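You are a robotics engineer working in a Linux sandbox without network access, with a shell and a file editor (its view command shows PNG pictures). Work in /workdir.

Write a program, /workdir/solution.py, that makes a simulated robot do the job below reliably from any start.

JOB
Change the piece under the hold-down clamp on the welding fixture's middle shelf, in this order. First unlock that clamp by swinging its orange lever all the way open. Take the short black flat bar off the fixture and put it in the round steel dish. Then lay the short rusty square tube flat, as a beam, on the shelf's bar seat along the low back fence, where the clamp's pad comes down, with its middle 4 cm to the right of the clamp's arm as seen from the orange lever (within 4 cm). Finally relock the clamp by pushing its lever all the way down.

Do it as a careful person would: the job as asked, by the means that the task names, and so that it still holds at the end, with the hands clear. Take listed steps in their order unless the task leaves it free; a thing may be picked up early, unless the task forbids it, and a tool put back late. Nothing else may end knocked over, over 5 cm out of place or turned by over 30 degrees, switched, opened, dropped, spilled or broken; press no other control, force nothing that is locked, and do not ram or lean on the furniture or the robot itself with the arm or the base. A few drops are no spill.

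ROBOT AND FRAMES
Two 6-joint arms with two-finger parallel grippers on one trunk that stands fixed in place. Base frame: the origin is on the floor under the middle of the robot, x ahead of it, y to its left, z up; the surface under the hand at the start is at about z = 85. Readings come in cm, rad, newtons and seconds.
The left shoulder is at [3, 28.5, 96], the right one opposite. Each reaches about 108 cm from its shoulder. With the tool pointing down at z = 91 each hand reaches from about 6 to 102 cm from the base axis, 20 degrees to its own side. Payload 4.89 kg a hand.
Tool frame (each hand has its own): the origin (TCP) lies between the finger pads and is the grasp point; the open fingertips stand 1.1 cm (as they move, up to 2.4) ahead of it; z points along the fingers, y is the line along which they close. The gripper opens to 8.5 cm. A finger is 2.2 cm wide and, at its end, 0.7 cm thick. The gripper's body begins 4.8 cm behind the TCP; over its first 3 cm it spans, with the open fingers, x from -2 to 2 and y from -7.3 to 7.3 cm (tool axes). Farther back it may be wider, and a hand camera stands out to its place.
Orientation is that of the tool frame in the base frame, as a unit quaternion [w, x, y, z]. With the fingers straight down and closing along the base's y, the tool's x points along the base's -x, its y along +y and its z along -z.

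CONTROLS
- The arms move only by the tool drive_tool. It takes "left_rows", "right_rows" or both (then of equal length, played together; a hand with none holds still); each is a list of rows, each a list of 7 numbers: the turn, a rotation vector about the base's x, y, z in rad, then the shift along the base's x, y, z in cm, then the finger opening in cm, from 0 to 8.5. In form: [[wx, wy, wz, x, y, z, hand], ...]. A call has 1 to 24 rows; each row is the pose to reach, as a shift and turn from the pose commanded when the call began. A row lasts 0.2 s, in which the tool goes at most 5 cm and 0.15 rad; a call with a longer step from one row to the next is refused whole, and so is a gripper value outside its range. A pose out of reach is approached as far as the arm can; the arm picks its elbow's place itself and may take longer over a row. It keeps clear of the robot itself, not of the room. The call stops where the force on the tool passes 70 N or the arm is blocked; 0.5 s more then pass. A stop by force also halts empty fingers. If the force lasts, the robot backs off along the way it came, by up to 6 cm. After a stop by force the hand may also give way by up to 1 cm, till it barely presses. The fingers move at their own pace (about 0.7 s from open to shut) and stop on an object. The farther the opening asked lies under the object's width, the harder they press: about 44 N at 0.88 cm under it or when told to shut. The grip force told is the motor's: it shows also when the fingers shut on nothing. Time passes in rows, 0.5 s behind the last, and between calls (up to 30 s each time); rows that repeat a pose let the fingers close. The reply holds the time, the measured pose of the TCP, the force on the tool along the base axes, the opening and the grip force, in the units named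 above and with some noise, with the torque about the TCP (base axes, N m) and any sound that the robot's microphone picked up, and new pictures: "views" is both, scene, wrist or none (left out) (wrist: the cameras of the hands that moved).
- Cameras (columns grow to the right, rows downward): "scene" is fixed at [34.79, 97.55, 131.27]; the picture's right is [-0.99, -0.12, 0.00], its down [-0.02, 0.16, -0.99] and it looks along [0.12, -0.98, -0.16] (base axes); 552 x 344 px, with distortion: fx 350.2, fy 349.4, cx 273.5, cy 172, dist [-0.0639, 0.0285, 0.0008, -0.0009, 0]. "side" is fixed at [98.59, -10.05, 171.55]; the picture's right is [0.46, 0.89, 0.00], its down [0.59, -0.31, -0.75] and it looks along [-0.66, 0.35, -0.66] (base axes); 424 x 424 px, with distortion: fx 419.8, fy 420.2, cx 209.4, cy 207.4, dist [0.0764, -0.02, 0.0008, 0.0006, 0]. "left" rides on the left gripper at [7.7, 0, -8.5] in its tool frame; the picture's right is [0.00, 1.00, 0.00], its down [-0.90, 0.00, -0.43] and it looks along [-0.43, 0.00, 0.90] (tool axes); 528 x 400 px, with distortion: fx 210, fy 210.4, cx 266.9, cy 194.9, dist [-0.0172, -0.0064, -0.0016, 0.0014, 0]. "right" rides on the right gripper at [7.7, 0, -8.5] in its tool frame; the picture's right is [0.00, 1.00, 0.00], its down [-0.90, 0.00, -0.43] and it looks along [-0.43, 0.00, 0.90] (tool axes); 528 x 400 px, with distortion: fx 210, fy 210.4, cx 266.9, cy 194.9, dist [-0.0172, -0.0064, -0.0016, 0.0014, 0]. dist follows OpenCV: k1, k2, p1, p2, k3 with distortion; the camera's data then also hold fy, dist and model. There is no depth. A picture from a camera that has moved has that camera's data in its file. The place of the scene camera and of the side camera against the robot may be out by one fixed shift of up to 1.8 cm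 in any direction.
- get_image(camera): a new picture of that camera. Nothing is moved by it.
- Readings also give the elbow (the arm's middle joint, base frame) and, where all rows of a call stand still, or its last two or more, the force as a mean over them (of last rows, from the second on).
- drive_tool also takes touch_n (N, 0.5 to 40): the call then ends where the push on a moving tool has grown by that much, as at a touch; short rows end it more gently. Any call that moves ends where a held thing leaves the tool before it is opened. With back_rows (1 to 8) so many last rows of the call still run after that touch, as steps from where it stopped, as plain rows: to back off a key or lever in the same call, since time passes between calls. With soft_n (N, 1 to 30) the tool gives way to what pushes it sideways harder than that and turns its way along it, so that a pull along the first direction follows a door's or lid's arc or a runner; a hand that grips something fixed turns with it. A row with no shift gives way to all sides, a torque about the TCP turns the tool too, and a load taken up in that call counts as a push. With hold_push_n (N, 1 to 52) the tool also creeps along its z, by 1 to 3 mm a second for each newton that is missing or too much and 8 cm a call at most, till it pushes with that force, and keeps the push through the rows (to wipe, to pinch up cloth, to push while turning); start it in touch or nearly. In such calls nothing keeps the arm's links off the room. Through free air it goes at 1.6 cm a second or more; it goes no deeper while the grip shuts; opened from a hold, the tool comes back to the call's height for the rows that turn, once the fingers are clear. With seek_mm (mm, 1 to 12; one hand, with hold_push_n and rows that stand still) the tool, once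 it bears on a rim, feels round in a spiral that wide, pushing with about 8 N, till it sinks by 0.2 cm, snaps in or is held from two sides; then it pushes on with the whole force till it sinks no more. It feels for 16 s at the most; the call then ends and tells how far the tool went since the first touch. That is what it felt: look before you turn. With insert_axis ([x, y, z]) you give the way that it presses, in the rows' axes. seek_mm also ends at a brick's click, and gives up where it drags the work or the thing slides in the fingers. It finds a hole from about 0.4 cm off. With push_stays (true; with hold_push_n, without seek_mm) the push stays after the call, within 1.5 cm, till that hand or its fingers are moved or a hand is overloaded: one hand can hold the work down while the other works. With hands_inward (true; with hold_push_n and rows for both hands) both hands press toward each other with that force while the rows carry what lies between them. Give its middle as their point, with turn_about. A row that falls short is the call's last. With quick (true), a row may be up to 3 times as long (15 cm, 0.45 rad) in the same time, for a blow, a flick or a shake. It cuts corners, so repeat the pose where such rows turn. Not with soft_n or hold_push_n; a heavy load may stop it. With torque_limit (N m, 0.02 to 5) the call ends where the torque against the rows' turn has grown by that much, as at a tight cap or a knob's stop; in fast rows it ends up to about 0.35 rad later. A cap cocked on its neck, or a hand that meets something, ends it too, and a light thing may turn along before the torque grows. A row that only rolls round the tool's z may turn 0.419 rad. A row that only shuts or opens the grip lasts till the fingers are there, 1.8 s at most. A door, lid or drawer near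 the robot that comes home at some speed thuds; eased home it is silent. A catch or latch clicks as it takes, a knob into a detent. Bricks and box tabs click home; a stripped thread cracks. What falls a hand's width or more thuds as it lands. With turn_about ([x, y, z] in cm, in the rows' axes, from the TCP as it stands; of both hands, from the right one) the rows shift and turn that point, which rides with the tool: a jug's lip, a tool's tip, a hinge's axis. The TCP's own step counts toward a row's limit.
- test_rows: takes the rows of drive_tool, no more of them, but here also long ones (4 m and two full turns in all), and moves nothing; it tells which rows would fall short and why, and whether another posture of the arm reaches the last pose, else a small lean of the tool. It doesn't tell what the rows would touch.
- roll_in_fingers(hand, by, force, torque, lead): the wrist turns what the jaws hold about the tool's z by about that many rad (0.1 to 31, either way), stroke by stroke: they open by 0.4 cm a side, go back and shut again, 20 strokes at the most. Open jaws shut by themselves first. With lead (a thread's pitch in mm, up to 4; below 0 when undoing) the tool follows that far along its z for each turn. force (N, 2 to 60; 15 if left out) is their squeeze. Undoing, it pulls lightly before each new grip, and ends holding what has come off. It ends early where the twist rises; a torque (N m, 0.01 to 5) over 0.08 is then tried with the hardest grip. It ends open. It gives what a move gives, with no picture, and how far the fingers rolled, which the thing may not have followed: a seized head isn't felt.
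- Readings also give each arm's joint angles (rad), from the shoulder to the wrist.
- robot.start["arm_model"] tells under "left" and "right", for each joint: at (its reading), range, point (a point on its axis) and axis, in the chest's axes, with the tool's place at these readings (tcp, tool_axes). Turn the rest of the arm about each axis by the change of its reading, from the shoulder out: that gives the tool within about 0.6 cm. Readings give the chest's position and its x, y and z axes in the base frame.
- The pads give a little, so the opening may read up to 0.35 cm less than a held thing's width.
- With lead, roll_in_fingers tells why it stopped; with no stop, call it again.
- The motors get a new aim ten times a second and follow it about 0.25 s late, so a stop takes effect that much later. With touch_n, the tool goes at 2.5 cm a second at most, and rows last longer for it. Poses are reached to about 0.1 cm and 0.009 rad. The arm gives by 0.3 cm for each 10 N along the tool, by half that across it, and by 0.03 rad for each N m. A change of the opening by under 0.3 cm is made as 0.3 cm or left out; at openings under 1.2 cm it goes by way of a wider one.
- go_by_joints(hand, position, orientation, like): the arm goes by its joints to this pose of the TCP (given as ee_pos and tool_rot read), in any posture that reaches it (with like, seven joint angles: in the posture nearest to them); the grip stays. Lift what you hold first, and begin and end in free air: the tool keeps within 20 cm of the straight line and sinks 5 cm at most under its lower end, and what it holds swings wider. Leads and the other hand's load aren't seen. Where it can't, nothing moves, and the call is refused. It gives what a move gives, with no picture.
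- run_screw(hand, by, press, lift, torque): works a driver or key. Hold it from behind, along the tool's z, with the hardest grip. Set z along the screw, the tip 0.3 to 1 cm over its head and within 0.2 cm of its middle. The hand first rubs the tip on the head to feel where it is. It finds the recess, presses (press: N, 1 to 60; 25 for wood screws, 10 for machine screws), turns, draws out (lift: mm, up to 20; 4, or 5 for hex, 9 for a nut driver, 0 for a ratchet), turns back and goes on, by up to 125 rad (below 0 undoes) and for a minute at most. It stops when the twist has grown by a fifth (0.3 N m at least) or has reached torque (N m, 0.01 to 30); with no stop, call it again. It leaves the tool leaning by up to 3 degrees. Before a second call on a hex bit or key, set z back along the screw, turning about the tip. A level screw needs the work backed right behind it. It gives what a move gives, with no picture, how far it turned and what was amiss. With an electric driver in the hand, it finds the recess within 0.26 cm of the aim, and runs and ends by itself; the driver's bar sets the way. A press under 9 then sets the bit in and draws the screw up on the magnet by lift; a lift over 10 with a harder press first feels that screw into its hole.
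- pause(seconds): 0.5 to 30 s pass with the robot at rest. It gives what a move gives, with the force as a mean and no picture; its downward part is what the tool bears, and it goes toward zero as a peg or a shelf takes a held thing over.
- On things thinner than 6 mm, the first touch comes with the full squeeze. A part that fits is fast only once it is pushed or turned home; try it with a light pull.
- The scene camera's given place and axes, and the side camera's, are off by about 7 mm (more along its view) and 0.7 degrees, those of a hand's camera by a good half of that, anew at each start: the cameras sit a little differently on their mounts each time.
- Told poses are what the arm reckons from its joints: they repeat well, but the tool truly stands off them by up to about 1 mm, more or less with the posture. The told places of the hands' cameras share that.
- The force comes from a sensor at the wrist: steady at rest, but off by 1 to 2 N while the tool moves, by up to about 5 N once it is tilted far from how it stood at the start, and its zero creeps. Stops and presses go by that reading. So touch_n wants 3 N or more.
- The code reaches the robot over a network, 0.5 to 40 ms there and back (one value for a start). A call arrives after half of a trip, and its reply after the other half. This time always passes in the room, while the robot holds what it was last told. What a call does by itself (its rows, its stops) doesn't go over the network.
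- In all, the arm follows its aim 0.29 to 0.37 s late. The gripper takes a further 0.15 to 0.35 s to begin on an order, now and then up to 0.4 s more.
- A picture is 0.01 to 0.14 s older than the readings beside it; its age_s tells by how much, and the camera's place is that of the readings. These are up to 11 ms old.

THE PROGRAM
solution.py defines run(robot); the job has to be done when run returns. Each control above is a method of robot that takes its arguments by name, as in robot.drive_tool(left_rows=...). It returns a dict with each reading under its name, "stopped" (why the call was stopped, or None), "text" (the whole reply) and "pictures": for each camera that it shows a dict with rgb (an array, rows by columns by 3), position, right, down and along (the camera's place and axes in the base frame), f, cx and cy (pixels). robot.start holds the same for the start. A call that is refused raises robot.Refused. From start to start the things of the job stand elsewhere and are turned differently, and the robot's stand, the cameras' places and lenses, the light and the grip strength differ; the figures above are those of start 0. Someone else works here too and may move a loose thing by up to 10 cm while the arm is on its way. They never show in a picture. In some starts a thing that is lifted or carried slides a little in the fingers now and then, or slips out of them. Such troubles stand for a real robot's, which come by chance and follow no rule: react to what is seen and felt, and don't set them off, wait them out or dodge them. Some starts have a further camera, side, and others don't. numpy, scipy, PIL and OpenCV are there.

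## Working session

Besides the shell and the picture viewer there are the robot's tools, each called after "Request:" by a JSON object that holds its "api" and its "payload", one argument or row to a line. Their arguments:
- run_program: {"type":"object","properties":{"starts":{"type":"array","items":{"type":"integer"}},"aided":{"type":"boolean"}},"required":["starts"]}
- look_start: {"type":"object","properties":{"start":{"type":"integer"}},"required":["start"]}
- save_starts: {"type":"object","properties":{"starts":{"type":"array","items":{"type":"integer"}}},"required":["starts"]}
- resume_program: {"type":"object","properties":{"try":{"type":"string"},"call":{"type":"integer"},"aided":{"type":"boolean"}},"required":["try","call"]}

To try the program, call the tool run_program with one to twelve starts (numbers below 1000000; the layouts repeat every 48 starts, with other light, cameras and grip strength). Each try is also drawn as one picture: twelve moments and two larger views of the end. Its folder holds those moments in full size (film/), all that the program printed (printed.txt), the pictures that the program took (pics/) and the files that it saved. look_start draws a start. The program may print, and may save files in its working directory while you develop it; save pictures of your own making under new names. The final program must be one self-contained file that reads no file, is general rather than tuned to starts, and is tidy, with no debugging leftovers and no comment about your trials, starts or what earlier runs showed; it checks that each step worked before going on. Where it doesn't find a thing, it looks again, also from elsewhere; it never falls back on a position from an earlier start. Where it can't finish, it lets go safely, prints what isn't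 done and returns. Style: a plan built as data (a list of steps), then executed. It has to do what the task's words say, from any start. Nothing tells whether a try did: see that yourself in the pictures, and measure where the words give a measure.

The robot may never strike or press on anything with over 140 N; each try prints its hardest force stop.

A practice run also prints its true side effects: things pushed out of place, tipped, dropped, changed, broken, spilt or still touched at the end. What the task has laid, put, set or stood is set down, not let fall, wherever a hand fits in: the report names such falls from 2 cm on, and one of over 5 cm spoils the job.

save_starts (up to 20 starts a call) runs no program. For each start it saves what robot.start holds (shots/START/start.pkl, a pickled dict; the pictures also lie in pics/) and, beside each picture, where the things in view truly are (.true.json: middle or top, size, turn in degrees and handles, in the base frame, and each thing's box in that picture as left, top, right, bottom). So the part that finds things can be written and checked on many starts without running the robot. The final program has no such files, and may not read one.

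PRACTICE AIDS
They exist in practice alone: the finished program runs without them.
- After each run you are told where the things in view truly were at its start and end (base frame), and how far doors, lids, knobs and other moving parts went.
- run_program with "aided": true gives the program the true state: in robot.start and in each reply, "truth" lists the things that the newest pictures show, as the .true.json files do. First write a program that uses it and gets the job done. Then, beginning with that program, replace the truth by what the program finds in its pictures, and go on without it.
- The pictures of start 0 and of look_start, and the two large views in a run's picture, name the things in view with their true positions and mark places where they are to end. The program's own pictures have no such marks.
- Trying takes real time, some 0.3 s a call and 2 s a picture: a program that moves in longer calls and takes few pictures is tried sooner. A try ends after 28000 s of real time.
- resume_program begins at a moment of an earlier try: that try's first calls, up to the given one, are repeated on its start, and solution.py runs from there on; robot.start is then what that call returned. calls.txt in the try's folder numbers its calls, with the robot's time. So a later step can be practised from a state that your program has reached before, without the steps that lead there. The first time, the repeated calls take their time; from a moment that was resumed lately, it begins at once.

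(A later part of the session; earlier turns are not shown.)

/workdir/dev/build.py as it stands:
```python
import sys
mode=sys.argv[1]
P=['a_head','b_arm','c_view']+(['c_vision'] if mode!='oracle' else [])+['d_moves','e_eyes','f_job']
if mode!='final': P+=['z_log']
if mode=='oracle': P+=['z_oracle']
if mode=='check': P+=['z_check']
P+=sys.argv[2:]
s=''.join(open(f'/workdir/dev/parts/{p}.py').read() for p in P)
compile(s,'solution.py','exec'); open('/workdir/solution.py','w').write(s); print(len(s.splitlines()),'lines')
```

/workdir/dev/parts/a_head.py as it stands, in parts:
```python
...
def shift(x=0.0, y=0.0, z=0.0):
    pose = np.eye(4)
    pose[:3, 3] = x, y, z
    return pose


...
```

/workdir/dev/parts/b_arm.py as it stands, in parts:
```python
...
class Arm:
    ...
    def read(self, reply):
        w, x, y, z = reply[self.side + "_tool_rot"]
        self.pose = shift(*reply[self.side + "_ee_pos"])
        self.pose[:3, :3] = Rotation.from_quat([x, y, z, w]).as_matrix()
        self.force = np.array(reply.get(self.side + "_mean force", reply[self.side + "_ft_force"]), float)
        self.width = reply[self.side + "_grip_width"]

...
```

```bash
cd /workdir; cat dev/parts/b_arm.py dev/parts/c_view.py
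```

```text
# ------------------------------------------------------------------ the arm

HOME = np.array([24.0, 46.0, 134.0])        # where the left hand waits; the right one opposite
FINGER_HALF_WIDTH = 1.1
JOINT_WEIGHTS = np.array([3, 3, 2, 1, 1, 0.6])      # how far the hand goes for a turn of each joint


def finger_reach(opening):
    """How far the fingertips stand ahead of the TCP; they swing on links 5.7 cm long."""
    return np.sqrt(5.7 ** 2 - (opening / 2 - 0.55) ** 2) - 3.27


def hand_balls(opening, fingers=True):
    """Balls (x, y, z, radius in the tool frame) that cover the hand and its camera."""
    half, tip = opening / 2, finger_reach(opening)
    balls = [(0, 0, -10.5, 3.9), (0, 0, -13.5, 3.9), (0, 0, -6.5, 2.3), (8.3, 0, -9.6, 2.3),
             (5.3, 0, -11, 1.3), (-4.1, 0, -8.8, 1.3), (-4.1, 0, -10.6, 1.3)]
    for side in (-1, 1):
        balls += [(0, side * 2.6, -6.5, 2.0), (0, side * (4.2 + 0.3 * half), -6.3, 1.8)]
        if fingers:
            balls += [(0, side * (half + 1.5), tip - 5.0, 1.6)]
            balls += [(x, side * (half + 0.35), tip - z, 0.35)
                      for x in (-0.8, 0, 0.8) for z in (0.3, 1.1, 1.9, 2.7, 3.5)]
    return np.array(balls, float)


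def piece_balls(piece):
    """Balls that cover a piece."""
    length, width, height = piece.size
    spots = [(x, y, 0) for x in np.linspace(-1, 1, 7) * (length - height) / 2
             for y in {(width - height) / 2, (height - width) / 2}]
    return np.column_stack([apply(piece.pose, spots), np.full(len(spots), 0.65 * height)])


class Linkage:
    """One arm's kinematics, with the elbow up; the right arm is the left one's mirror image."""

    SPARE_REACH, SPARE_TURN = 0.35, 0.1

    def __init__(self, start, side):
        model = start["arm_model"][side]
        points, joints = np.array(model["point"]), [0, 1, 3, 4, 5, 6]
        across = np.array(model["axis"][1])

        def planar(first, second):
            return np.linalg.norm(np.cross(points[second] - points[first], across))

        self.sign = np.array([1.0, 1.0 if side == "left" else -1.0, 1.0])
        self.base = points[0] + start["chest position"]
        self.upper, self.fore = planar(1, 3), planar(3, 4)
        self.offset = abs((points[5] - points[0]) @ across)
        self.link = abs((points[6] - points[5]) @ model["axis"][5])
        self.tool = abs((model["tcp"] - points[5]) @ model["axis"][6])
        self.limits = np.array(model["range"])[joints] + [self.SPARE_TURN, -self.SPARE_TURN]
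        self.limits[4] = np.radians([20, 160])      # clear of the wrist's singular postures

    def joints(self, poses, strict=True):
        """Joint angles for a stack of tool poses; if strict, NaN where there is no room to spare."""
        x, z = poses[:, :3, 0] * self.sign, poses[:, :3, 2] * self.sign
        wrist = (poses[:, :3, 3] - self.base) * self.sign - self.tool * z
        with np.errstate(invalid="ignore"):
            out = np.sqrt(wrist[:, 0] ** 2 + wrist[:, 1] ** 2 - self.offset ** 2)
        swing = np.arctan2(wrist[:, 1], wrist[:, 0]) + np.arctan2(self.offset, out)
        cos, sin = np.cos(swing), np.sin(swing)
        pitch = np.arctan2(z[:, 0] * cos + z[:, 1] * sin, -z[:, 2])
        link = np.column_stack([cos * np.cos(pitch), sin * np.cos(pitch), np.sin(pitch)])
        out, up = out - self.link * np.cos(pitch), wrist[:, 2] - self.link * np.sin(pitch)
        span = np.hypot(out, up)
        elbow = np.arccos(np.clip((span ** 2 - self.upper ** 2 - self.fore ** 2)
                                  / (2 * self.upper * self.fore), -1, 1))
        shoulder = np.arctan2(out, up) - np.arctan2(self.fore * np.sin(elbow),
                                                    self.upper + self.fore * np.cos(elbow))
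        angles = np.column_stack([
            -swing, shoulder, elbow, pitch + shoulder + elbow,
            np.arccos(np.clip(z[:, 0] * sin - z[:, 1] * cos, -1, 1)),
            np.arctan2(np.sum(np.cross(link, x) * z, axis=1), -np.sum(link * x, axis=1))])
        fine = np.all((angles > self.limits[:, 0]) & (angles < self.limits[:, 1]), axis=1)
        if strict:
            angles[~(fine & (span < self.upper + self.fore - self.SPARE_REACH))] = np.nan
        return angles

    def posture(self, angles):
        """For a stack of joint angles: the tool poses, and balls that cover the links."""
        swing, shoulder, elbow, wrist_1, wrist_2, roll = (angles[:, [k]] for k in range(6))
        up = np.array([0.0, 0.0, 1.0])
        out = np.hstack([np.cos(swing), -np.sin(swing), 0 * swing])
        inward = np.cross(out, up)
        pitch = wrist_1 - shoulder - elbow
        link = np.cos(pitch) * out + np.sin(pitch) * up
        z = np.sin(wrist_2) * (np.sin(pitch) * out - np.cos(pitch) * up) + np.cos(wrist_2) * inward
        x = -np.cos(roll) * link + np.sin(roll) * np.cross(z, link)
        knee = self.upper * (np.sin(shoulder) * out + np.cos(shoulder) * up)
        end = knee + self.fore * (np.sin(shoulder + elbow) * out + np.cos(shoulder + elbow) * up)
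        cuff = end + self.offset * inward
        wrist = cuff + self.link * link
        rods = [(0 * out, 13.8 * inward, 6.2, 3), (13.8 * inward, knee + 13.8 * inward, 5.3, 8),
                (knee + 14.7 * inward, knee + 2.7 * inward, 5.7, 3),
                (knee + 0.7 * inward, end + 0.7 * inward, 4.0, 14),
                (end - 1.3 * inward, cuff, 4.2, 6), (cuff - link, wrist + link, 4.2, 5),
                (wrist - 2 * z, wrist + 8 * z, 4.2, 5)]
        centres = np.stack([a + (b - a) * s for a, b, _, n in rods for s in np.linspace(0, 1, n)], axis=1)
        radii = np.concatenate([np.full(n, radius) for _, _, radius, n in rods])
        poses = np.tile(np.eye(4), (len(angles), 1, 1))
        poses[:, :3, 0], poses[:, :3, 2] = x * self.sign, z * self.sign
        poses[:, :3, 1] = np.cross(poses[:, :3, 2], poses[:, :3, 0])
        poses[:, :3, 3] = self.base + (wrist + self.tool * z) * self.sign
        return poses, self.base + centres * self.sign, radii

    INNER_BALLS = 28        # the balls of the shoulder, the upper arm and the forearm come first


class Arm:
    """Drives one arm and keeps its readings."""

    def __init__(self, robot, side):
        self.robot, self.side = robot, side
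        self.linkage = Linkage(robot.start, side)
        self.mount = np.eye(4)      # correction of the camera's pose, found by calibration
        self.load = None            # the piece held, with its pose in the tool frame
        self.home = shift(*HOME * self.linkage.sign) @ DOWN
        self.read(robot.start)
        self.aim, self.opening = self.pose, min(self.width, 8.5)

    def read(self, reply):
        w, x, y, z = reply[self.side + "_tool_rot"]
        self.pose = shift(*reply[self.side + "_ee_pos"])
        self.pose[:3, :3] = Rotation.from_quat([x, y, z, w]).as_matrix()
        self.force = np.array(reply.get(self.side + "_mean force", reply[self.side + "_ft_force"]), float)
        self.width = reply[self.side + "_grip_width"]

    def play(self, poses, **options):
        """One call through the poses; tells why it was stopped, or None."""
        rows = [[*Rotation.from_matrix(pose[:3, :3] @ self.aim[:3, :3].T).as_rotvec().tolist(),
                 *(pose[:3, 3] - self.aim[:3, 3]).tolist(), float(self.opening)] for pose in poses]
        try:
            reply = self.robot.drive_tool(**{self.side + "_rows": rows}, **options)
        except self.robot.Refused as refusal:
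            raise Trouble(f"a move was refused: {refusal}") from refusal
        self.read(reply)
        self.aim = self.pose if reply["stopped"] else poses[-1]
        return reply["stopped"]

    @staticmethod
    def effort(curve):
        """Shares of a curve of poses, and the way in cm up to each; a turn counts as way too."""
        shares = np.linspace(0, 1, 41)
        poses = curve(shares)
        distance, angle = gap(poses[:-1], poses[1:])
        return shares, np.concatenate([[0], np.cumsum(np.maximum(distance, angle / 1.9) + 1e-6)])

    def sweep(self, curve, pace):
        """Through free air along curve(shares), easing in and out, at most pace cm a row."""
        shares, way = self.effort(curve)
        calls = int(way[-1] / pace // 15) + 1
        count = int(np.ceil(1.5 * way[-1] / pace / calls))
        time = np.arange(1, count + 1) / count
        for call in range(calls):
            poses = list(curve(np.interp((call + time * time * (3 - 2 * time)) / calls * way[-1], way, shares)))
            stopped = self.play(poses + poses[-1:])
            if stopped:
                raise Trouble(f"the {self.side} arm was held up: {stopped}")
        if gap(self.pose, self.aim)[0] > 0.25:
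            self.play([self.aim] * 4)
        if gap(self.pose, self.aim)[0] > 1.0:
            self.aim = self.pose
            raise Trouble(f"the {self.side} arm fell short of its aim")

    def glide(self, target, pace=2.5):
        start = self.aim
        self.sweep(lambda shares: between(start, target, shares), pace)

    def feel_along(self, curve, newtons, pace):
        """Along a short curve in one call, unless something is touched; tells whether it was."""
        count = int(np.clip(np.ceil(self.effort(curve)[1][-1] / pace), 2, 22))
        poses = list(curve(np.arange(1, count + 1) / count))
        return bool(self.play(poses + poses[-1:] * 2, touch_n=newtons))

    def feel(self, target, newtons=6.0, pace=0.5):
        start = self.aim
        return self.feel_along(lambda shares: between(start, target, shares), newtons, pace)

    def set_fingers(self, opening):
        widening, self.opening = opening > self.opening, opening
        self.play([self.aim])
        self.play([self.aim] * 3)
        if widening:        # on letting go the robot stays where it stands
            self.aim = self.pose

    def look(self):
        picture = self.robot.get_image(camera=self.side)["pictures"][self.side]
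        return View(picture, self)


# ------------------------------------------------------------------ keeping clear

def box_distance(points, boxes):
    """From each point to the nearest of the boxes; negative inside one."""
    boxes = np.asarray(boxes, np.float32).reshape(-1, 3, 2)
    points = points.astype(np.float32)[..., None, :]
    outside = np.maximum(boxes[..., 0] - points, points - boxes[..., 1])
    distance = np.linalg.norm(np.maximum(outside, 0), axis=-1) + np.minimum(outside.max(axis=-1), 0)
    return distance.min(axis=-1)


def ball_distance(points, balls):
    """From each point to the nearest of the balls."""
    return (cdist(points.reshape(-1, 3), balls[:, :3]) - balls[:, 3]).min(axis=1).reshape(points.shape[:-1])


class Room:
    """What stands around the arms, and ways between it.  One arm works while the other is home."""

    MARGIN = 3.0

    def __init__(self, arms):
        self.arms = arms
        self.clamp = None           # the clamp's frame
        self.lever = LEVER_SHUT     # the lever's angle; None while it is not known
        self.dish = None            # the pose of the dish's foot
        self.pieces = {}            # the pieces that lie somewhere, by name

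    def local(self, pose):
        return relative(self.clamp, pose)

    def boxes(self):
        return (FIXTURE_BOXES + (SHUT_CLAMP_BOXES if self.lever != LEVER_OPEN else [])
                + (OPEN_CLAMP_BOXES if self.lever != LEVER_SHUT else []))

    def fixture_distance(self, points, boxes=None):
        return box_distance(apply(np.linalg.inv(self.clamp), points), boxes or self.boxes())

    def loose_balls(self, skip=None):
        balls = [piece_balls(piece) for piece in self.pieces.values() if piece.name != skip]
        if self.dish is not None:
            ring = np.linspace(0, 2 * np.pi, 40, endpoint=False)
            for radius, height in ((DISH_FLOOR + 0.6, 1.2), (DISH_FLOOR + 0.8, 2.4), (DISH_RIM, DISH_HEIGHT - 0.4)):
                spots = np.column_stack([np.cos(ring), np.sin(ring), 0 * ring]) * radius + [0, 0, height]
                balls.append(np.column_stack([apply(self.dish, spots), np.full(len(ring), 0.5)]))
        return np.vstack(balls + [np.empty((0, 4))])

    def waiting_balls(self, arm):
        """Balls round the other arm as it stands at home."""
        other = self.arms[arm is self.arms[0]]
        _, centres, radii = other.linkage.posture(other.linkage.joints(other.home[None]))
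        hand = hand_balls(8.5)
        return np.column_stack([np.vstack([centres[0], apply(other.home, hand[:, :3])]),
                                np.concatenate([radii, hand[:, 3]]) + 2])

    def clearance(self, arm, angles, opening=None, load=None, fingers=True, skip=None, boxes=None):
        """For each set of joint angles the least free space round the arm; -100 if out of reach."""
        result, valid = np.full(len(angles), -100.0), ~np.isnan(angles).any(axis=1)
        if not valid.any():
            return result
        poses, links, link_radii = arm.linkage.posture(angles[valid])
        carried = hand_balls(max(arm.width, arm.opening) if opening is None else opening, fingers)
        if load is not None:
            carried = np.vstack([carried, piece_balls(load)])
        hand, inner = apply(poses, carried[:, :3]), Linkage.INNER_BALLS
        own = np.linalg.norm(hand[:, :, None] - links[:, None, :inner], axis=-1) - link_radii[:inner]
        points, radii = np.hstack([links, hand])[:, 3:], np.concatenate([link_radii, carried[:, 3]])[3:]
        free = np.minimum(box_distance(points, MAST_BOXES),
                          ball_distance(points, np.vstack([self.loose_balls(skip), self.waiting_balls(arm)])))
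        if self.clamp is not None:
            free = np.minimum(free, self.fixture_distance(points, boxes))
        result[valid] = np.minimum((free - radii).min(axis=1), (own.min(axis=2) - carried[:, 3]).min(axis=1))
        return result

    def free_at(self, arm, poses, **hand):
        return self.clearance(arm, arm.linkage.joints(np.asarray(poses)), **hand)

    def free_along(self, arm, poses, **hand):
        """The least clearance on straight ways through the tool poses."""
        way = [poses[0][None]] + [between(a, b, np.linspace(0, 1, int(gap(a, b)[0] / 2.0) + 2)[1:])
                                  for a, b in zip(poses, poses[1:])]
        angles = arm.linkage.joints(np.concatenate(way))
        if np.isnan(angles).any() or np.abs(np.diff(angles, axis=0)).max(initial=0) > 1.0:
            return -100.0
        return self.clearance(arm, angles, **hand).min()

    def route(self, arm, target):
        """Joint angles of a free way from where the arm is to the target, or None."""
        ends = [arm.aim, target]
        vias = [shift(x, y, z) @ end for end in ends
                for x, y, z in itertools.product((0, -7, -16), (0, -10, 10), (0, 8, 18, -10)) if x or y or z]
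        vias += [end @ shift(z=-back) for end in ends for back in (5, 10, 20)]
        for share, x, z in itertools.product((0.25, 0.5, 0.75), (0, -12), (0, 12)):
            vias.append(shift(x, 0, z) @ between(*ends, [share])[0])
        nodes = arm.linkage.joints(np.array(ends + vias))
        nodes[0] = arm.linkage.joints(arm.aim[None], strict=False)[0]
        free = self.clearance(arm, nodes, load=arm.load)
        if free[1] < 0:
            return None
        keep = np.flatnonzero((free > self.MARGIN) | (np.arange(len(nodes)) < 2))
        nodes, needed = nodes[keep], np.minimum(free[keep], self.MARGIN) - 0.3
        costs = np.linalg.norm((nodes[:, None] - nodes) * JOINT_WEIGHTS, axis=-1) + 0.3
        checked = set()
        for _ in range(400):
            _, before = shortest_path(costs, indices=0, return_predecessors=True)
            if before[1] < 0:
                return None
            way = [1]
            while way[-1] != 0:
                way.append(before[way[-1]])
            for a, b in zip(way, way[1:]):
                if (a, b) not in checked:
                    shares = np.linspace(0, 1, int(costs[a, b] * 10) + 3)[:, None]
                    angles = nodes[a] + shares * (nodes[b] - nodes[a])
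                    if self.clearance(arm, angles, load=arm.load).min() < min(needed[a], needed[b]):
                        costs[a, b] = costs[b, a] = 0
                        break
                    checked.add((a, b))
            else:
                return nodes[way[::-1]]
        return None

    def travel(self, arm, target):
        """Moves the hand through free air to the target, once the other arm is home."""
        other = self.arms[arm is self.arms[0]]
        if target is not arm.home and gap(other.pose, other.home)[0] > 2:
            self.travel(other, other.home)
        arm.aim = arm.pose
        way = self.route(arm, target)
        if way is None:
            raise Trouble(f"there is no free way for the {arm.side} arm")
        for a, b in zip(way, way[1:]):
            arm.sweep(lambda shares: arm.linkage.posture(a + shares[:, None] * (b - a))[0],
                      3.0 if arm.load else 4.0)


# ------------------------------------------------------------------ pictures

class View:
    """One picture, with its camera's pose and, for a hand's camera, the hand that took it."""

    def __init__(self, picture, arm=None):
        self.rgb = np.asarray(picture["rgb"])
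        self.told = shift(*picture["position"])
        axes = np.array([picture["right"], picture["down"], picture["along"]], float).T
        self.told[:3, :3] = Rotation.from_matrix(axes).as_matrix()
        self.focus = np.array([picture["f"], picture.get("fy", picture["f"])], float)
        self.centre = np.array([picture["cx"], picture["cy"]], float)
        self.dist = np.array(picture.get("dist", np.zeros(5)), float)
        self.arm = arm
        if arm is not None:
            self.tool, self.opening, self.load = arm.pose, arm.width, arm.load

    @property
    def pose(self):
        return self.told if self.arm is None else self.told @ self.arm.mount
```

```bash
cd /workdir; cat dev/parts/d_moves.py dev/parts/e_eyes.py
```

```text
# ------------------------------------------------------------------ choosing how to move a piece

Hold = namedtuple("Hold", "cost grip width")        # grip: the tool's pose in the piece's frame
Move = namedtuple("Move", "cost arm hold spot")     # spot: the piece's pose at the end

BODY_SPACE = 0.7                        # least space left round all of the arm but the fingers
TAKING_GAP, LEAVING_GAP = 2.2, 1.0      # how much wider than a piece the fingers open round it
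SLID_OFFSET = TUBE_OFFSET - 0.15


def make_hold(piece, end, roll, along, lean, short=None):
    """A grip along cm from the middle, leaning in over that end, the tips short of the far face."""
    width, depth = piece.size[1:] if roll % 180 == 0 else piece.size[:0:-1]
    if short is None:
        short = 0.9 if depth > 3 else 0.2
    angle = np.radians(lean)
    rise = finger_reach(width) * np.cos(angle) + FINGER_HALF_WIDTH * abs(np.sin(angle)) + short - depth / 2
    grip = turn("z", end) @ turn("x", roll) @ shift(-along, 0, rise) @ turn("y", -lean) @ DOWN
    return Hold(0.6 * abs(along) + abs(lean) * (0.3 if depth < 2 else 0.08), grip, width)


def holds(piece):
    """The grips that will carry a piece, the firmest first."""
    return sorted((make_hold(piece, *choice) for choice in itertools.product(
        (0, 180), (0, 90, 180, 270), (0, 1.5, 2.5, 3, 3.5, 4, 4.5, 5, -3, -4.5), (0, 10, 23, 27, -10, -20, -35))),
        key=lambda hold: hold.cost)


class Planner:
    """Finds an arm, a grip and a place for the next move of a piece."""

    def __init__(self, room):
        self.room = room

    def on_shelf(self, pose):
        return self.room.local(pose)[2, 3] > SHELF_TOP - 3

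    @staticmethod
    def hold_of(load):
        """The grip in which a piece is held."""
        return Hold(0.0, np.linalg.inv(load.pose), np.abs(load.pose[1, :3]) @ load.size)

    def way_in(self, tool, loaded):
        """Tool poses from free air to the pose in which a piece is taken or left."""
        if not self.on_shelf(tool):
            steps = [(0, 0, 9, 0), (0, 0, 2.7, 0)]
        elif tool[2, 2] > -0.5:
            steps = [(-6.5, -4.5, 2.5, 0), (-0.7, -1, 2, 0)] if loaded else [(-5.5, -3, 0, 0)]
        else:
            steps = [(-3.5, -6, 2.2, 10), (-0.7, -1, 2, 2)] if loaded else [(-0.5, -0.5, 6, 7), (0, 0, 1.5, 0)]
        local = self.room.local(tool)
        return [self.room.clamp @ shift(*local[:3, 3] + (x, y, z)) @ turn("y", -tilt) @ shift(*-local[:3, 3]) @ local
                for x, y, z, tilt in steps] + [tool]

    def room_for(self, arm, piece, tools, openings):
        """For tool poses at a piece: the free space round arm and wrist, or -100 if they will not do."""
        free = self.room.free_at(arm, tools, opening=max(openings), fingers=False, skip=piece.name)
        free[free < BODY_SPACE] = -100
        for opening in openings:
            left = np.flatnonzero(free > 0)
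            free[left[self.room.free_at(arm, tools[left], opening=opening, skip=piece.name) < 0.03]] = -100
        return free

    def can_enter(self, arm, piece, hold, tool, opening):
        """Whether the hand can come and go there, both empty and with the piece."""
        load = piece._replace(pose=np.linalg.inv(hold.grip))
        for loaded, width, carried in ((False, opening, None), (True, hold.width, load)):
            way = self.way_in(tool, loaded)
            if (self.room.free_along(arm, way, opening=width, skip=piece.name) < 0
                    or self.room.free_along(arm, way, opening=width, skip=piece.name, fingers=False) < BODY_SPACE
                    or self.room.free_at(arm, way[:1], opening=width, load=carried, skip=piece.name)[0] < BODY_SPACE):
                return False
        return True

    def best_spot(self, arm, piece, hold, spots, start):
        """The cheapest of the spots (cost, pose) to leave a piece on that is held so, or None."""
        costs, poses = np.array([cost for cost, _ in spots]), np.array([pose for _, pose in spots])
        tools = poses @ hold.grip
        free = self.room_for(arm, piece, tools, (hold.width, hold.width + LEAVING_GAP))
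        turning = arm.linkage.joints(tools) - arm.linkage.joints(start[None], strict=False)
        costs = costs + 0.3 * np.linalg.norm(turning * JOINT_WEIGHTS, axis=1) + 0.5 * np.maximum(4 - free, 0)
        for index in sorted(np.flatnonzero(free > 0), key=costs.__getitem__)[:6]:
            if self.can_enter(arm, piece, hold, tools[index], hold.width + LEAVING_GAP):
                return Move(costs[index], arm, hold, poses[index])
        return None

    def best_move(self, piece, spots):
        """The cheapest way to carry a piece to one of the spots, or None."""
        best, choices = None, holds(piece)
        tools = np.array([piece.pose @ hold.grip for hold in choices])
        for arm, extra in zip(self.room.arms, (0.0, 3.0)):
            for width in {hold.width for hold in choices}:
                fitting = np.flatnonzero([hold.width == width for hold in choices] & (tools[:, 2, 2] < 0.1))
                free = self.room_for(arm, piece, tools[fitting], (width, width + TAKING_GAP))
                for index, space in zip(fitting[free > 0], free[free > 0]):
                    hold = choices[index]
                    cost = extra + hold.cost + 0.5 * max(4 - space, 0)
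                    if best is not None and cost >= best.cost:
                        continue
                    move = self.best_spot(arm, piece, hold, spots, tools[index])
                    if (move is not None and (best is None or cost + move.cost < best.cost)
                            and self.can_enter(arm, piece, hold, tools[index], width + TAKING_GAP)):
                        best = move._replace(cost=cost + move.cost)
        return best

    def best_slide(self, piece, spot):
        """A pinch on the end that overhangs the shelf, to slide the piece to the spot; or None."""
        choices = [make_hold(piece, *choice, short=-0.2) for choice in
                   itertools.product((0, 180), (0, 90, 180, 270), np.arange(4.0, 7.25, 0.1), (23, 27))]
        starts, ends = (np.array([pose @ hold.grip for hold in choices]) for pose in (piece.pose, spot))
        level = np.flatnonzero((np.abs(starts[:, 2, 2]) < 0.2) & (self.room.local(starts)[:, 0, 2] > 0.5))
        moves = []
        for arm, index in itertools.product(self.room.arms, level):
            hold = choices[index]
            free = self.room_for(arm, piece, np.array([starts[index], ends[index]]),
                                 (hold.width, hold.width + TAKING_GAP)).min()
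            if free > 0:
                moves.append(Move(3 * abs(hold.grip[0, 3]) - min(free, 1.5), arm, hold, spot))
        for move in sorted(moves, key=lambda move: move.cost):
            way = self.way_in(piece.pose @ move.hold.grip, loaded=False)
            if self.room.free_along(move.arm, way, opening=move.hold.width + TAKING_GAP, skip=piece.name) > 0:
                return move
        return None

    def best_relay(self, piece, goal_spots):
        """A move to a place on the table from which the piece can go on to its goal, or None."""
        spots = self.table_spots(piece)
        for _ in range(10):
            move = self.best_move(piece, spots) if spots else None
            if move is None:
                return None
            flat = shift(*move.spot[:3, 3]) @ turn("z", heading(move.spot))
            if self.best_move(piece._replace(pose=resting(piece, flat, TABLE_Z)), goal_spots):
                return move
            spots = [(cost, pose) for cost, pose in spots
                     if gap(pose, move.spot)[0] > 2 or abs(pose[:3, 0] @ move.spot[:3, 0]) < 0.9]
        return None

    def dish_spots(self, piece):
        floor = self.room.dish[2, 3] + DISH_SEAT_Z
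        return [(0.0, resting(piece, self.room.dish @ turn("z", yaw) @ turn("x", roll), floor))
                for yaw in range(0, 360, 15) for roll in (0, 180)]

    def seat(self, piece, offset=TUBE_OFFSET):
        """The piece's pose on the seat, that far along the fence from the clamp's arm."""
        width, height = piece.size[1:]
        return self.room.clamp @ shift(FENCE_FACE - 0.12 - width / 2, offset, SHELF_TOP + height / 2) @ turn("z", 90)

    def seat_spots(self, piece):
        """On the seat; or, for a hand that cannot get over it, short of it, to be slid on."""
        places = [(0.0, self.seat(piece))]
        short = self.seat(piece, TUBE_OFFSET - 2.2)
        if (gap(piece.pose, short)[0] > 1.5
                and self.best_slide(piece._replace(pose=short), self.seat(piece, SLID_OFFSET))):
            places.append((6.0, short))
        return [(cost, place @ turn("z", end) @ turn("x", roll))
                for cost, place in places for end in (0, 180) for roll in (0, 90, 180, 270)]

    def table_spots(self, piece):
        """Free places on the table; a bar held by its flat faces is left leaning, to tip flat."""
        others, spots = self.room.loose_balls(skip=piece.name), []
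        rolls = (0, 90, 180, 270) if piece.size[1] == piece.size[2] else (0, 60, 120, 180, 240, 300)
        for x, y in itertools.product((-19, -14), range(-36, 25, 6)):
            place = self.room.clamp @ shift(x, y, TABLE_TOP)
            space = ball_distance(place[None, :3, 3], others)[0] if len(others) else 20.0
            if space > 10:
                spots.append((0.3 * max(15 - space, 0) + 0.03 * abs(y + 12) + 0.1 * abs(x + 19), place))
        return [(cost, resting(piece, place @ turn("z", yaw) @ turn("x", roll), place[2, 3]))
                for cost, place in sorted(spots, key=lambda spot: spot[0])[:4]
                for yaw in range(0, 360, 45) for roll in rolls]


# ------------------------------------------------------------------ looking

CAMERA = np.array([7.7, 0.0, -8.5])             # the hand's camera in the tool frame
SIGHT = np.array([-0.26, 0.0, 0.966])           # its line of sight that passes clear of the fingers


class Eyes:
    """Takes the cameras to where they can see, and keeps the room up to date."""

    def __init__(self, robot, room):
        self.robot, self.room = robot, room
        self.left, self.right = room.arms

    def view(self, spot, distance, tilt=0, roll=0, lean=0, extent=3.0):
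        """A picture of a spot in the clamp's frame, from as near to the wished-for side as can be."""
        room = self.room
        point = apply(room.clamp, [spot])[0]
        choices = np.array(list(itertools.product(
            (-15, 0, 15, 30, 45, 60), range(-135, 181, 45), (-40, -20, 0, 20, 40), (1.0, 1.25))))
        poses = np.tile(np.eye(4), (len(choices), 1, 1))
        poses[:, :3, :3] = (room.clamp[:3, :3] @ Rotation.from_euler(
            "YXZ", choices[:, [0, 2, 1]] * [-1, 1, 1], degrees=True).as_matrix() @ DOWN[:3, :3])
        cameras = point - distance * choices[:, 3:] * (poses[:, :3, :3] @ SIGHT)
        poses[:, :3, 3] = cameras - poses[:, :3, :3] @ CAMERA
        costs = np.abs(choices - [tilt, roll, lean, 1.0]) @ [1.0, 0.4, 1.0, 80.0]
        shares = np.linspace(0.3, 1, 15)[:, None]
        sight = room.fixture_distance(point + shares * (cameras[:, None] - point))
        costs += 40 * np.maximum(extent * (1 - shares[:, 0]) + 0.5 - sight, 0).max(axis=1)
        ranked = []
        for arm, extra in ((self.left, 0), (self.right, 40)):
            free = room.free_at(arm, poses, opening=8.5, load=arm.load)
            ranked += [(costs[index] + extra, index, arm) for index in np.flatnonzero(free > room.MARGIN)]
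        for _, index, arm in sorted(ranked, key=lambda entry: entry[0])[:8]:
            if room.route(arm, poses[index]) is not None:
                if arm.load is None:
                    arm.opening = 8.5
                room.travel(arm, poses[index])
                return arm.look()
        raise Trouble("no camera can be taken to where it should look")

    def find_fixture(self):
        """Places the clamp roughly, calibrates the hands' cameras on the table, then measures the clamp."""
        room = self.room
        views = [arm.look() for arm in room.arms]
        fixed = [View(self.robot.get_image(camera=name)["pictures"][name])
                 for name in self.robot.start["pictures"] if name not in ("left", "right")]
        room.clamp = spot_clamp(views + fixed)
        for tilt, y in ((25, 20), (25, 0), (10, 35), (45, 15)):
            if room.clamp is None:
                room.travel(self.left, shift(34, y, 142) @ turn("y", -tilt) @ DOWN)
                views.append(self.left.look())
                room.clamp = spot_clamp(views + fixed)
        if room.clamp is None:
            raise Trouble("the middle clamp's orange lever is nowhere to be seen")
        table = self.table_views()
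        calibrate(views + table)
        shelf = [self.view((4, -2, SHELF_TOP), 27, tilt=30, roll=roll) for roll in (0, 90)]
        room.clamp = fit_clamp(shelf, room.clamp)
        if room.clamp is None:
            raise Trouble("the shelf could not be measured")
        room.lever = fit_lever(shelf, room.clamp)
        room.dish = find_dish(table, room)
        self.note(TUBE, find_piece(table, TUBE, room))
        self.note(BAR, find_piece(shelf, BAR, room))

    def table_views(self):
        return [self.view((-17, y, TABLE_TOP), 42, tilt=tilt, roll=roll)
                for y, tilt, roll in ((2, 15, -45), (-14, 0, 0), (-32, 15, 45))]

    def note(self, piece, seen):
        if seen is None:
            self.room.pieces.pop(piece.name, None)
        else:
            self.room.pieces[piece.name] = seen
        return seen

    def close_view(self, pose, roll=0):
        spot = self.room.local(pose)[:3, 3]
        if spot[2] > SHELF_TOP - 3:
            return self.view(spot + (0, -1, 0), 24, tilt=15, roll=90 - roll)
        return self.view(spot, 27, roll=roll, extent=6.0)

    def locate(self, piece):
        """Looks at a piece where it was last seen, and searches for it if it is not there."""
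        room = self.room
        known = room.pieces.get(piece.name)
        if known is not None:
            seen = find_piece([self.close_view(known.pose)], piece, room, known)
            if seen is not None and gap(seen.pose, known.pose)[0] < 5:
                return self.note(piece, seen)
        self.note(piece, None)
        for search in (self.table_views, lambda: [self.view((6, -4, SHELF_TOP), 27, tilt=15, roll=90)],
                       lambda: [self.view((8, y, TABLE_TOP), 36, tilt=45) for y in (-14, 12)]):
            seen = find_piece(search(), piece, room)
            if seen is not None:
                self.note(piece, seen)
                views = [self.close_view(seen.pose, roll) for roll in (0, 45)]
                if self.note(piece, find_piece(views, piece, room, seen)):
                    return room.pieces[piece.name]
        raise Trouble(f"the {piece.name} is nowhere to be seen")

    def locate_dish(self):
        room = self.room
        if room.dish is not None:
            room.dish = find_dish([self.close_view(room.dish)], room)
        if room.dish is None:
            room.dish = find_dish(self.table_views(), room)
        if room.dish is None:
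            raise Trouble("the dish is nowhere to be seen")

    def lever_angle(self):
        room = self.room
        for roll, lean in ((90, 20), (45, 0), (-45, -20)):
            room.lever = fit_lever([self.view((-5, 0, 1), 26, tilt=30, roll=roll, lean=lean)], room.clamp)
            if room.lever is not None:
                return room.lever
        raise Trouble("the lever's angle could not be seen")
```

```bash
cd /workdir; cat dev/parts/f_job.py dev/parts/z_log.py dev/parts/z_oracle.py
```

```text
# ------------------------------------------------------------------ the job

class Cell:
    """The robot at the fixture, and what it can do there."""

    def __init__(self, robot):
        self.room = Room([Arm(robot, "left"), Arm(robot, "right")])
        self.eyes, self.planner = Eyes(robot, self.room), Planner(self.room)

    # ---- the lever

    def lever_grip(self, angle, tilt):
        return (self.room.clamp @ turn("y", angle) @ shift(-10.5, 0, HANDLE_MIDDLE[2])
                @ turn("y", -tilt) @ DOWN @ shift(z=-0.3))

    def choose_lever_grip(self):
        """The arm, and the hand's tilt against the lever, that leave most room all through the swing."""
        options = []
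        for (extra, arm), tilt in itertools.product(enumerate(self.room.arms), range(48, 91, 6)):
            ends = [self.lever_grip(angle, tilt) @ shift(z=-7) for angle in (LEVER_SHUT, LEVER_OPEN)]
            arc = [self.lever_grip(angle, tilt) for angle in np.linspace(LEVER_SHUT - 5, LEVER_OPEN + 5, 9)]
            free = self.room.free_along(arm, ends[:1] + arc + ends[1:], opening=4.0, boxes=FIXTURE_BOXES)
            if free > BODY_SPACE:
                options.append((10 * extra + 0.05 * abs(tilt - 60) - min(free, 2.0), tilt, arm))
        if not options:
            raise Trouble("the lever is out of reach")
        _, tilt, arm = min(options, key=lambda option: option[0])
        return arm, tilt

    def swing_lever(self, goal):
        """Grips the orange handle and takes it round its pivot until it bears on its stop."""
        room = self.room
        start = self.eyes.lever_angle() if room.lever is None else room.lever
        arm, tilt = self.choose_lever_grip()
        onward = 1 if goal == LEVER_OPEN else -1

        def arc(first, last):
            return lambda shares: np.array([self.lever_grip(first + share * (last - first), tilt)
                                            for share in shares])

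        arm.opening = 4.0
        room.travel(arm, self.lever_grip(start, tilt) @ shift(z=-7))
        room.lever = None
        try:
            if arm.feel(self.lever_grip(start, tilt)):
                raise Trouble("the hand touched something on its way to the lever")
            arm.set_fingers(0.0)
            if abs(arm.width - HANDLE_SIZE[1]) > 0.5:
                raise Trouble("the fingers did not close on the lever")
            near = goal - 4 * onward
            if (near - start) * onward > 0 and arm.feel_along(arc(start, near), 40.0, 0.5):
                raise Trouble("the lever is too stiff to go on")
            arm.feel_along(arc(near, goal + 6 * onward), 12.0, 0.1)
        finally:
            arm.set_fingers(4.0)
            arm.feel(arm.aim @ shift(z=-7), 15.0)

    def lever_is(self, goal):
        return self.eyes.lever_angle() == goal

    # ---- the pieces

    def take(self, piece, move):
        """Closes the fingers on a piece; returns the piece as last seen."""
        room, arm, hold = self.room, move.arm, move.hold
        way = self.planner.way_in(piece.pose @ hold.grip, loaded=False)
        arm.opening = hold.width + TAKING_GAP
        room.travel(arm, way[0])
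        if way[0][2, 2] < -0.5:
            seen = self.eyes.note(piece, find_piece([arm.look()], piece, room, piece))
            if seen is None or gap(seen.pose, piece.pose)[0] > 1.0 or gap(seen.pose, piece.pose)[1] > 8:
                raise Trouble(f"the {piece.name} is not where it was")
            piece, way = seen, self.planner.way_in(seen.pose @ hold.grip, loaded=False)
            arm.glide(way[0])
        try:
            if any(arm.feel(pose) for pose in way[1:]):
                raise Trouble(f"the hand touched something on its way to the {piece.name}")
            arm.set_fingers(0.0)
            if not hold.width - 0.45 < arm.width < hold.width + 0.3:
                raise Trouble(f"the fingers did not close squarely on the {piece.name}")
        except Trouble:
            self.let_go(arm, hold.width + TAKING_GAP, way[-1])
            raise
        return piece

    def let_go(self, arm, opening, tool):
        """Opens the fingers and draws the empty hand out from its place at a piece."""
        arm.load = None
        arm.set_fingers(opening)
        for pose in self.planner.way_in(tool, loaded=False)[-2::-1]:
            arm.feel(pose, 15.0)

    def slide(self, piece, move):
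        """Slides a piece along the shelf by its overhanging end."""
        self.take(piece, move)
        try:
            move.arm.feel(move.spot @ move.hold.grip, 25.0, 0.3)
            self.eyes.note(piece, piece._replace(pose=move.arm.pose @ np.linalg.inv(move.hold.grip)))
        finally:
            self.let_go(move.arm, move.hold.width + TAKING_GAP, move.arm.aim)

    def lift(self, piece, move):
        arm = move.arm
        piece = self.take(piece, move)
        self.eyes.note(piece, None)
        arm.load = piece._replace(pose=np.linalg.inv(move.hold.grip))
        self.draw_out(arm, piece.pose @ move.hold.grip)

    def draw_out(self, arm, tool):
        for pose in self.planner.way_in(tool, loaded=True)[-2::-1]:
            if arm.feel(pose, 25.0):
                raise Trouble(f"the {arm.load.name} caught on something or slipped")

    def set_down(self, move):
        """Carries the piece in the hand to its spot and lowers it until it is borne."""
        room, planner, arm, spot = self.room, self.planner, move.arm, move.spot
        name = arm.load.name
        room.travel(arm, planner.way_in(spot @ np.linalg.inv(arm.load.pose), loaded=True)[0])
        view = arm.look()
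        arm.load = fit_held(view, arm.load)
        if not planner.on_shelf(spot):
            before, room.dish = room.dish, find_dish([view], room) if self.in_dish(spot) else room.dish
            if room.dish is None or gap(before, room.dish)[0] > 1.0:
                raise Trouble("the dish is not where it was")
            spot = room.dish @ relative(before, spot)
        tool = spot @ np.linalg.inv(arm.load.pose)
        way = planner.way_in(tool, loaded=True)
        arm.glide(way[0])
        aside = room.clamp[:3, 0] * (-0.6 if planner.on_shelf(spot) else 0.0)
        try:
            if any(arm.feel(pose) for pose in way[1:-1]):
                raise Trouble(f"the {name} touched something on its way down")
            if not any(arm.feel(shift(*aside + (0, 0, z)) @ tool, 5.0, 0.12) for z in (0.5, -2.2)):
                raise Trouble(f"nothing bears the {name} where it should lie")
            if arm.pose[2, 3] > tool[2, 3] + 1.2:
                raise Trouble(f"the {name} came to bear too high up")
            if planner.on_shelf(spot):
                arm.glide(shift(z=0.15) @ arm.aim)
                arm.feel(shift(*-1.7 * aside) @ arm.aim, 5.0, 0.1)
                arm.glide(shift(*0.15 * aside - (0, 0, 0.1)) @ arm.aim)
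        except Trouble:
            if self.still_holds(arm):
                self.draw_out(arm, tool)
            raise
        self.eyes.note(arm.load, arm.load._replace(pose=arm.pose @ arm.load.pose))
        self.let_go(arm, move.hold.width + LEAVING_GAP, arm.aim)

    def still_holds(self, arm):
        if arm.load is not None:
            arm.play([arm.aim] * 3)
            if arm.width < self.planner.hold_of(arm.load).width - 0.6:
                print(f"The {arm.load.name} slipped out of the {arm.side} hand.")
                arm.load = None
        return arm.load is not None

    def bring(self, piece, spots_for, slid_to):
        """Makes the next move that takes a piece toward its goal."""
        planner = self.planner
        for arm in self.room.arms:
            if self.still_holds(arm):
                held, hold = arm.load._replace(pose=arm.pose @ arm.load.pose), planner.hold_of(arm.load)
                move = (planner.best_spot(arm, held, hold, spots_for(held), arm.pose)
                        or planner.best_spot(arm, held, hold, planner.table_spots(held), arm.pose))
                if move is None:
                    raise Trouble(f"there is no place to set the {held.name} down")
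                return self.set_down(move)
        piece = self.room.pieces.get(piece.name) or self.eyes.locate(piece)
        spots = spots_for(piece)
        move = planner.best_move(piece, spots)
        if move is None and planner.on_shelf(piece.pose):
            spot = slid_to(piece)
            slide = spot is not None and planner.best_slide(piece, spot)
            if slide:
                return self.slide(piece, slide)
        move = move or planner.best_relay(piece, spots)
        if move is None:
            raise Trouble(f"no hand can take the {piece.name} where it lies")
        self.lift(piece, move)
        return self.set_down(move)

    def holding(self):
        return any([self.still_holds(arm) for arm in self.room.arms])

    # ---- the bar

    def in_dish(self, pose):
        offset = pose[:3, 3] - self.room.dish[:3, 3]
        return np.hypot(*offset[:2]) < 2.5 and offset[2] < DISH_HEIGHT - 1

    def bring_bar(self):
        if self.room.dish is None:
            self.eyes.locate_dish()

        def drawn_out(bar):
            local = self.room.local(bar.pose)
            wanted = SHELF_RIGHT + 1.7 - local[1, 3]
            return self.room.clamp @ shift(y=wanted) @ local if wanted < -0.5 else None

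        self.bring(BAR, self.planner.dish_spots, drawn_out)

    def bar_in_dish(self):
        if self.holding():
            return False
        bar = self.eyes.locate(BAR)
        return self.room.dish is not None and self.in_dish(bar.pose)

    # ---- the tube

    def bring_tube(self):
        def seated(tube):
            seat = self.planner.seat(tube, SLID_OFFSET)
            return min((seat @ turn("z", end) @ turn("x", roll) for end in (0, 180) for roll in (0, 90, 180, 270)),
                       key=lambda pose: gap(pose, tube.pose)[1])

        self.bring(TUBE, self.planner.seat_spots, seated)

    def tube_seated(self):
        if self.holding():
            return False
        error = relative(self.planner.seat(TUBE), self.eyes.locate(TUBE).pose)
        along, across, up = np.abs(error[:3, 3])
        return along < 0.9 and across < 0.6 and up < 0.6 and abs(error[0, 0]) > np.cos(np.radians(5))

    # ---- the end

    def withdraw(self):
        for arm in self.room.arms:
            self.room.travel(arm, arm.home)

    def withdrawn(self):
        return all(gap(arm.pose, arm.home)[0] < 2 for arm in self.room.arms)

    def give_up(self):
        """Sets down whatever is held and takes the hands away, as far as that can be done."""
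        for arm in self.room.arms:
            for _ in range(3):
                try:
                    if self.still_holds(arm):
                        self.bring(arm.load, self.planner.table_spots, None)
                    self.room.travel(arm, arm.home)
                    break
                except Trouble as trouble:
                    print(f"While withdrawing: {trouble}.")


Step = namedtuple("Step", "what act done tries")

PLAN = [
    Step("find the fixture", lambda cell: cell.eyes.find_fixture(), lambda cell: cell.room.clamp is not None, 3),
    Step("unlock the middle clamp", lambda cell: cell.swing_lever(LEVER_OPEN),
         lambda cell: cell.lever_is(LEVER_OPEN), 4),
    Step("put the flat bar in the dish", Cell.bring_bar, Cell.bar_in_dish, 14),
    Step("lay the tube on the bar seat", Cell.bring_tube, Cell.tube_seated, 14),
    Step("relock the middle clamp", lambda cell: cell.swing_lever(LEVER_SHUT),
         lambda cell: cell.lever_is(LEVER_SHUT), 4),
    Step("take the hands away", Cell.withdraw, Cell.withdrawn, 2),
]


def carry_out(cell, step):
    for _ in range(step.tries):
        try:
            step.act(cell)
            if step.done(cell):
                return True
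        except Trouble as trouble:
            print(f"Trying to {step.what}: {trouble}.")
    return False


def run(robot):
    cell = Cell(robot)
    for index, step in enumerate(PLAN):
        if not carry_out(cell, step):
            cell.give_up()
            print("Not done: " + "; ".join(left.what for left in PLAN[index:]) + ".")
            return
        print(f"Done: {step.what}.")


# ================= DEV LOGGING
import pickle as _pk, time as _tm
np.set_printoptions(precision=2, suppress=True, linewidth=200)
_T = {}; _VIEWS = []; _ROOM = []; _N = [0]
_NAMES = {"flat bar": "flat bar", "square tube": "rusty tube end"}
class _Spy:
    def __init__(s, robot): s._r = robot; s.last = {}
    def __getattr__(s, k):
        v = getattr(s._r, k)
        if k not in ("drive_tool", "get_image", "pause"): return v
        def f(**kw):
            r = v(**kw); _N[0] += 1; s.reply = r
            if k == "get_image":
                s.last = {t["name"]: t for t in r.get("truth", [])}; _T.update(s.last)
            else:
                side = "left" if "left_rows" in kw else "right"; s.clock = r["clock"]
                snd = [l for l in r["text"].splitlines() if "sound" in l.lower() or "heard" in l.lower()]
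                if r["stopped"] or snd: print(f"      [{_N[0]}] stop:", (r["stopped"] or "").split(";")[0].replace("the force on the tool changed by as much as was asked", "touch"), snd, "F", r[side + "_ft_force"])
            return r
        return f
def _loc(p): return _ROOM[0].local(p)[:3, 3] if _ROOM[0].clamp is not None else p[:3, 3]
def _wrap(cls, name, after):
    old = getattr(cls, name)
    def new(self, *a, **k):
        r = old(self, *a, **k); after(self, r, *a, **k); return r
    setattr(cls, name, new)
def _st(a): return f"[{_N[0]}] {a.side} at {_loc(a.pose)} err {a.pose[:3,3]-a.aim[:3,3]} F {a.force} w {a.width}"
_wrap(Arm, "feel_along", lambda a, r, *x, **k: print("    feel", r, _st(a)))
_wrap(Arm, "set_fingers", lambda a, r, o: print("    fingers", round(o, 2), _st(a), "ff", a.robot.reply[a.side + "_finger_force"]))
_wrap(Room, "travel", lambda s, r, a, t: print("    travel", _st(a), "z", a.pose[:3, 2], "clk", a.robot.clock))
def _look(a, v):
    v.truth = dict(a.robot.last); v.call = _N[0]
    _VIEWS.append(dict(call=_N[0], side=a.side, pic={k: x for k, x in a.robot.reply["pictures"][a.side].items()}, tool=v.tool, opening=v.opening,
                       load=None if v.load is None else tuple(v.load), truth=v.truth, known=dict(_T), lever=_ROOM[0].lever))
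    _pk.dump(_VIEWS[-1], open(f"view_{_N[0]:03d}.pkl", "wb"))
    print(f"    look [{_N[0]}]")
_wrap(Arm, "look", _look)
def _mv(s, r, piece, *a, **k):
    if r: print("   PLAN", piece.name, r.arm.side, "grip", r.hold.grip[:3, 3], "z", r.hold.grip[:3, 2], "spot", _loc(r.spot))
_wrap(Planner, "best_relay", _mv)
for _n in ("lift", "slide"):
    def _mk(n, old):
        def new(self, piece, move):
            print("   ", n.upper(), piece.name, _loc(piece.pose), move.arm.side, "grip", move.hold.grip[:3, 3], "z", move.hold.grip[:3, 2], "spot", _loc(move.spot))
            return old(self, piece, move)
        return new
    setattr(Cell, _n, _mk(_n, getattr(Cell, _n)))
_wrap(Cell, "__init__", lambda s, r, robot: _ROOM.append(s.room))
_run = run
def run(robot):
    spy = _Spy(robot); t = _tm.process_time()
    _run(spy)
    print("clock", spy.clock, "calls", _N[0], "cpu", round(_tm.process_time() - t, 1))


# ================= DEV ORACLE
def _seen(views, name):
    for v in views[::-1]:
        if name in getattr(v, "truth", {}): return v.truth[name]
def spot_clamp(views): return shift(*_T["middle clamp lever"]["pivot"]) if "middle clamp lever" in _T else None
def calibrate(views): pass
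def fit_clamp(views, rough): return rough
def fit_lever(views, clamp):
    t = _seen(views, "middle clamp lever"); print("    lever", t and t["now"])
    if t is None: return None
    return LEVER_OPEN if t["now"] > 56 else LEVER_SHUT if t["now"] < 2 else t["now"]
def find_dish(views, room):
    t = _seen(views, "steel parts dish")
    return t and shift(*t["centre"][:2], TABLE_Z)
def find_piece(views, piece, room, guess=None):
    t = _seen(views, _NAMES[piece.name]); print("    true", piece.name, t and (_loc(shift(*t["centre"])), t["yaw"], t["tilt"]))
    if t is None: return None
    pose = shift(*t["centre"]) @ turn("z", t["yaw"])
    if piece.name == BAR.name and t["tilt"] > 70: pose = pose @ turn("x", 90)
    if guess is not None:
        pose = min((pose @ turn("z", e) @ turn("x", r) for e in (0, 180) for r in ((0, 180) if piece.name == BAR.name else (0, 90, 180, 270))), key=lambda p: gap(p, guess.pose)[1])
    low = corners(piece._replace(pose=pose))[:, 2].min()
    for z in (85.0, 112.3):
        if abs(low - z) < 0.08: pose = resting(piece, pose, z)
    return piece._replace(pose=pose)
def fit_held(view, load):
    t = _seen([view], _NAMES[load.name])
    if t is None: print("    held: not seen"); return load
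    c = relative(view.tool, shift(*t["centre"]))[:3, 3]
    print("    held", c, "nominal", load.pose[:3, 3], "yaw", t["yaw"], "tilt", t["tilt"], t["foot_top_z"])
    pose = load.pose.copy(); pose[[0, 2], 3] = c[[0, 2]]
    return load._replace(pose=pose)
```

```bash
cd /workdir; python - <<'E'
import re
p='dev/parts/d_moves.py'; s=open(p).read()
s=s.replace('''            steps = [(0, 0, 9, 0), (0, 0, 2.7, 0)]
        elif tool[2, 2] > -0.5:''','''            near = shift(z=2.7) @ tool if loaded else tool @ shift(z=-2.7)
            return [shift(z=6.3) @ near, near, tool]
        if tool[2, 2] > -0.5:''')
open(p,'w').write(s)
p='dev/parts/z_log.py'; s=open(p).read()
s=s.replace("print(","_log(")
s=s.replace('''_T = {};''','''import builtins as _bi
def _log(*a):
    with open("log.txt", "a") as f: _bi.print(*a, file=f)
def print(*a):
    _log(*a)
    if not str(a[0]).startswith("Done"): _bi.print(*a)
_T = {};''')
s=s.replace('_log("clock"','print("clock"')
open(p,'w').write(s)
p='dev/parts/z_oracle.py'; s=open(p).read()
s=s.replace("print(","_log(")
open(p,'w').write(s)
E
python dev/build.py oracle
```

```text
1134 lines
```

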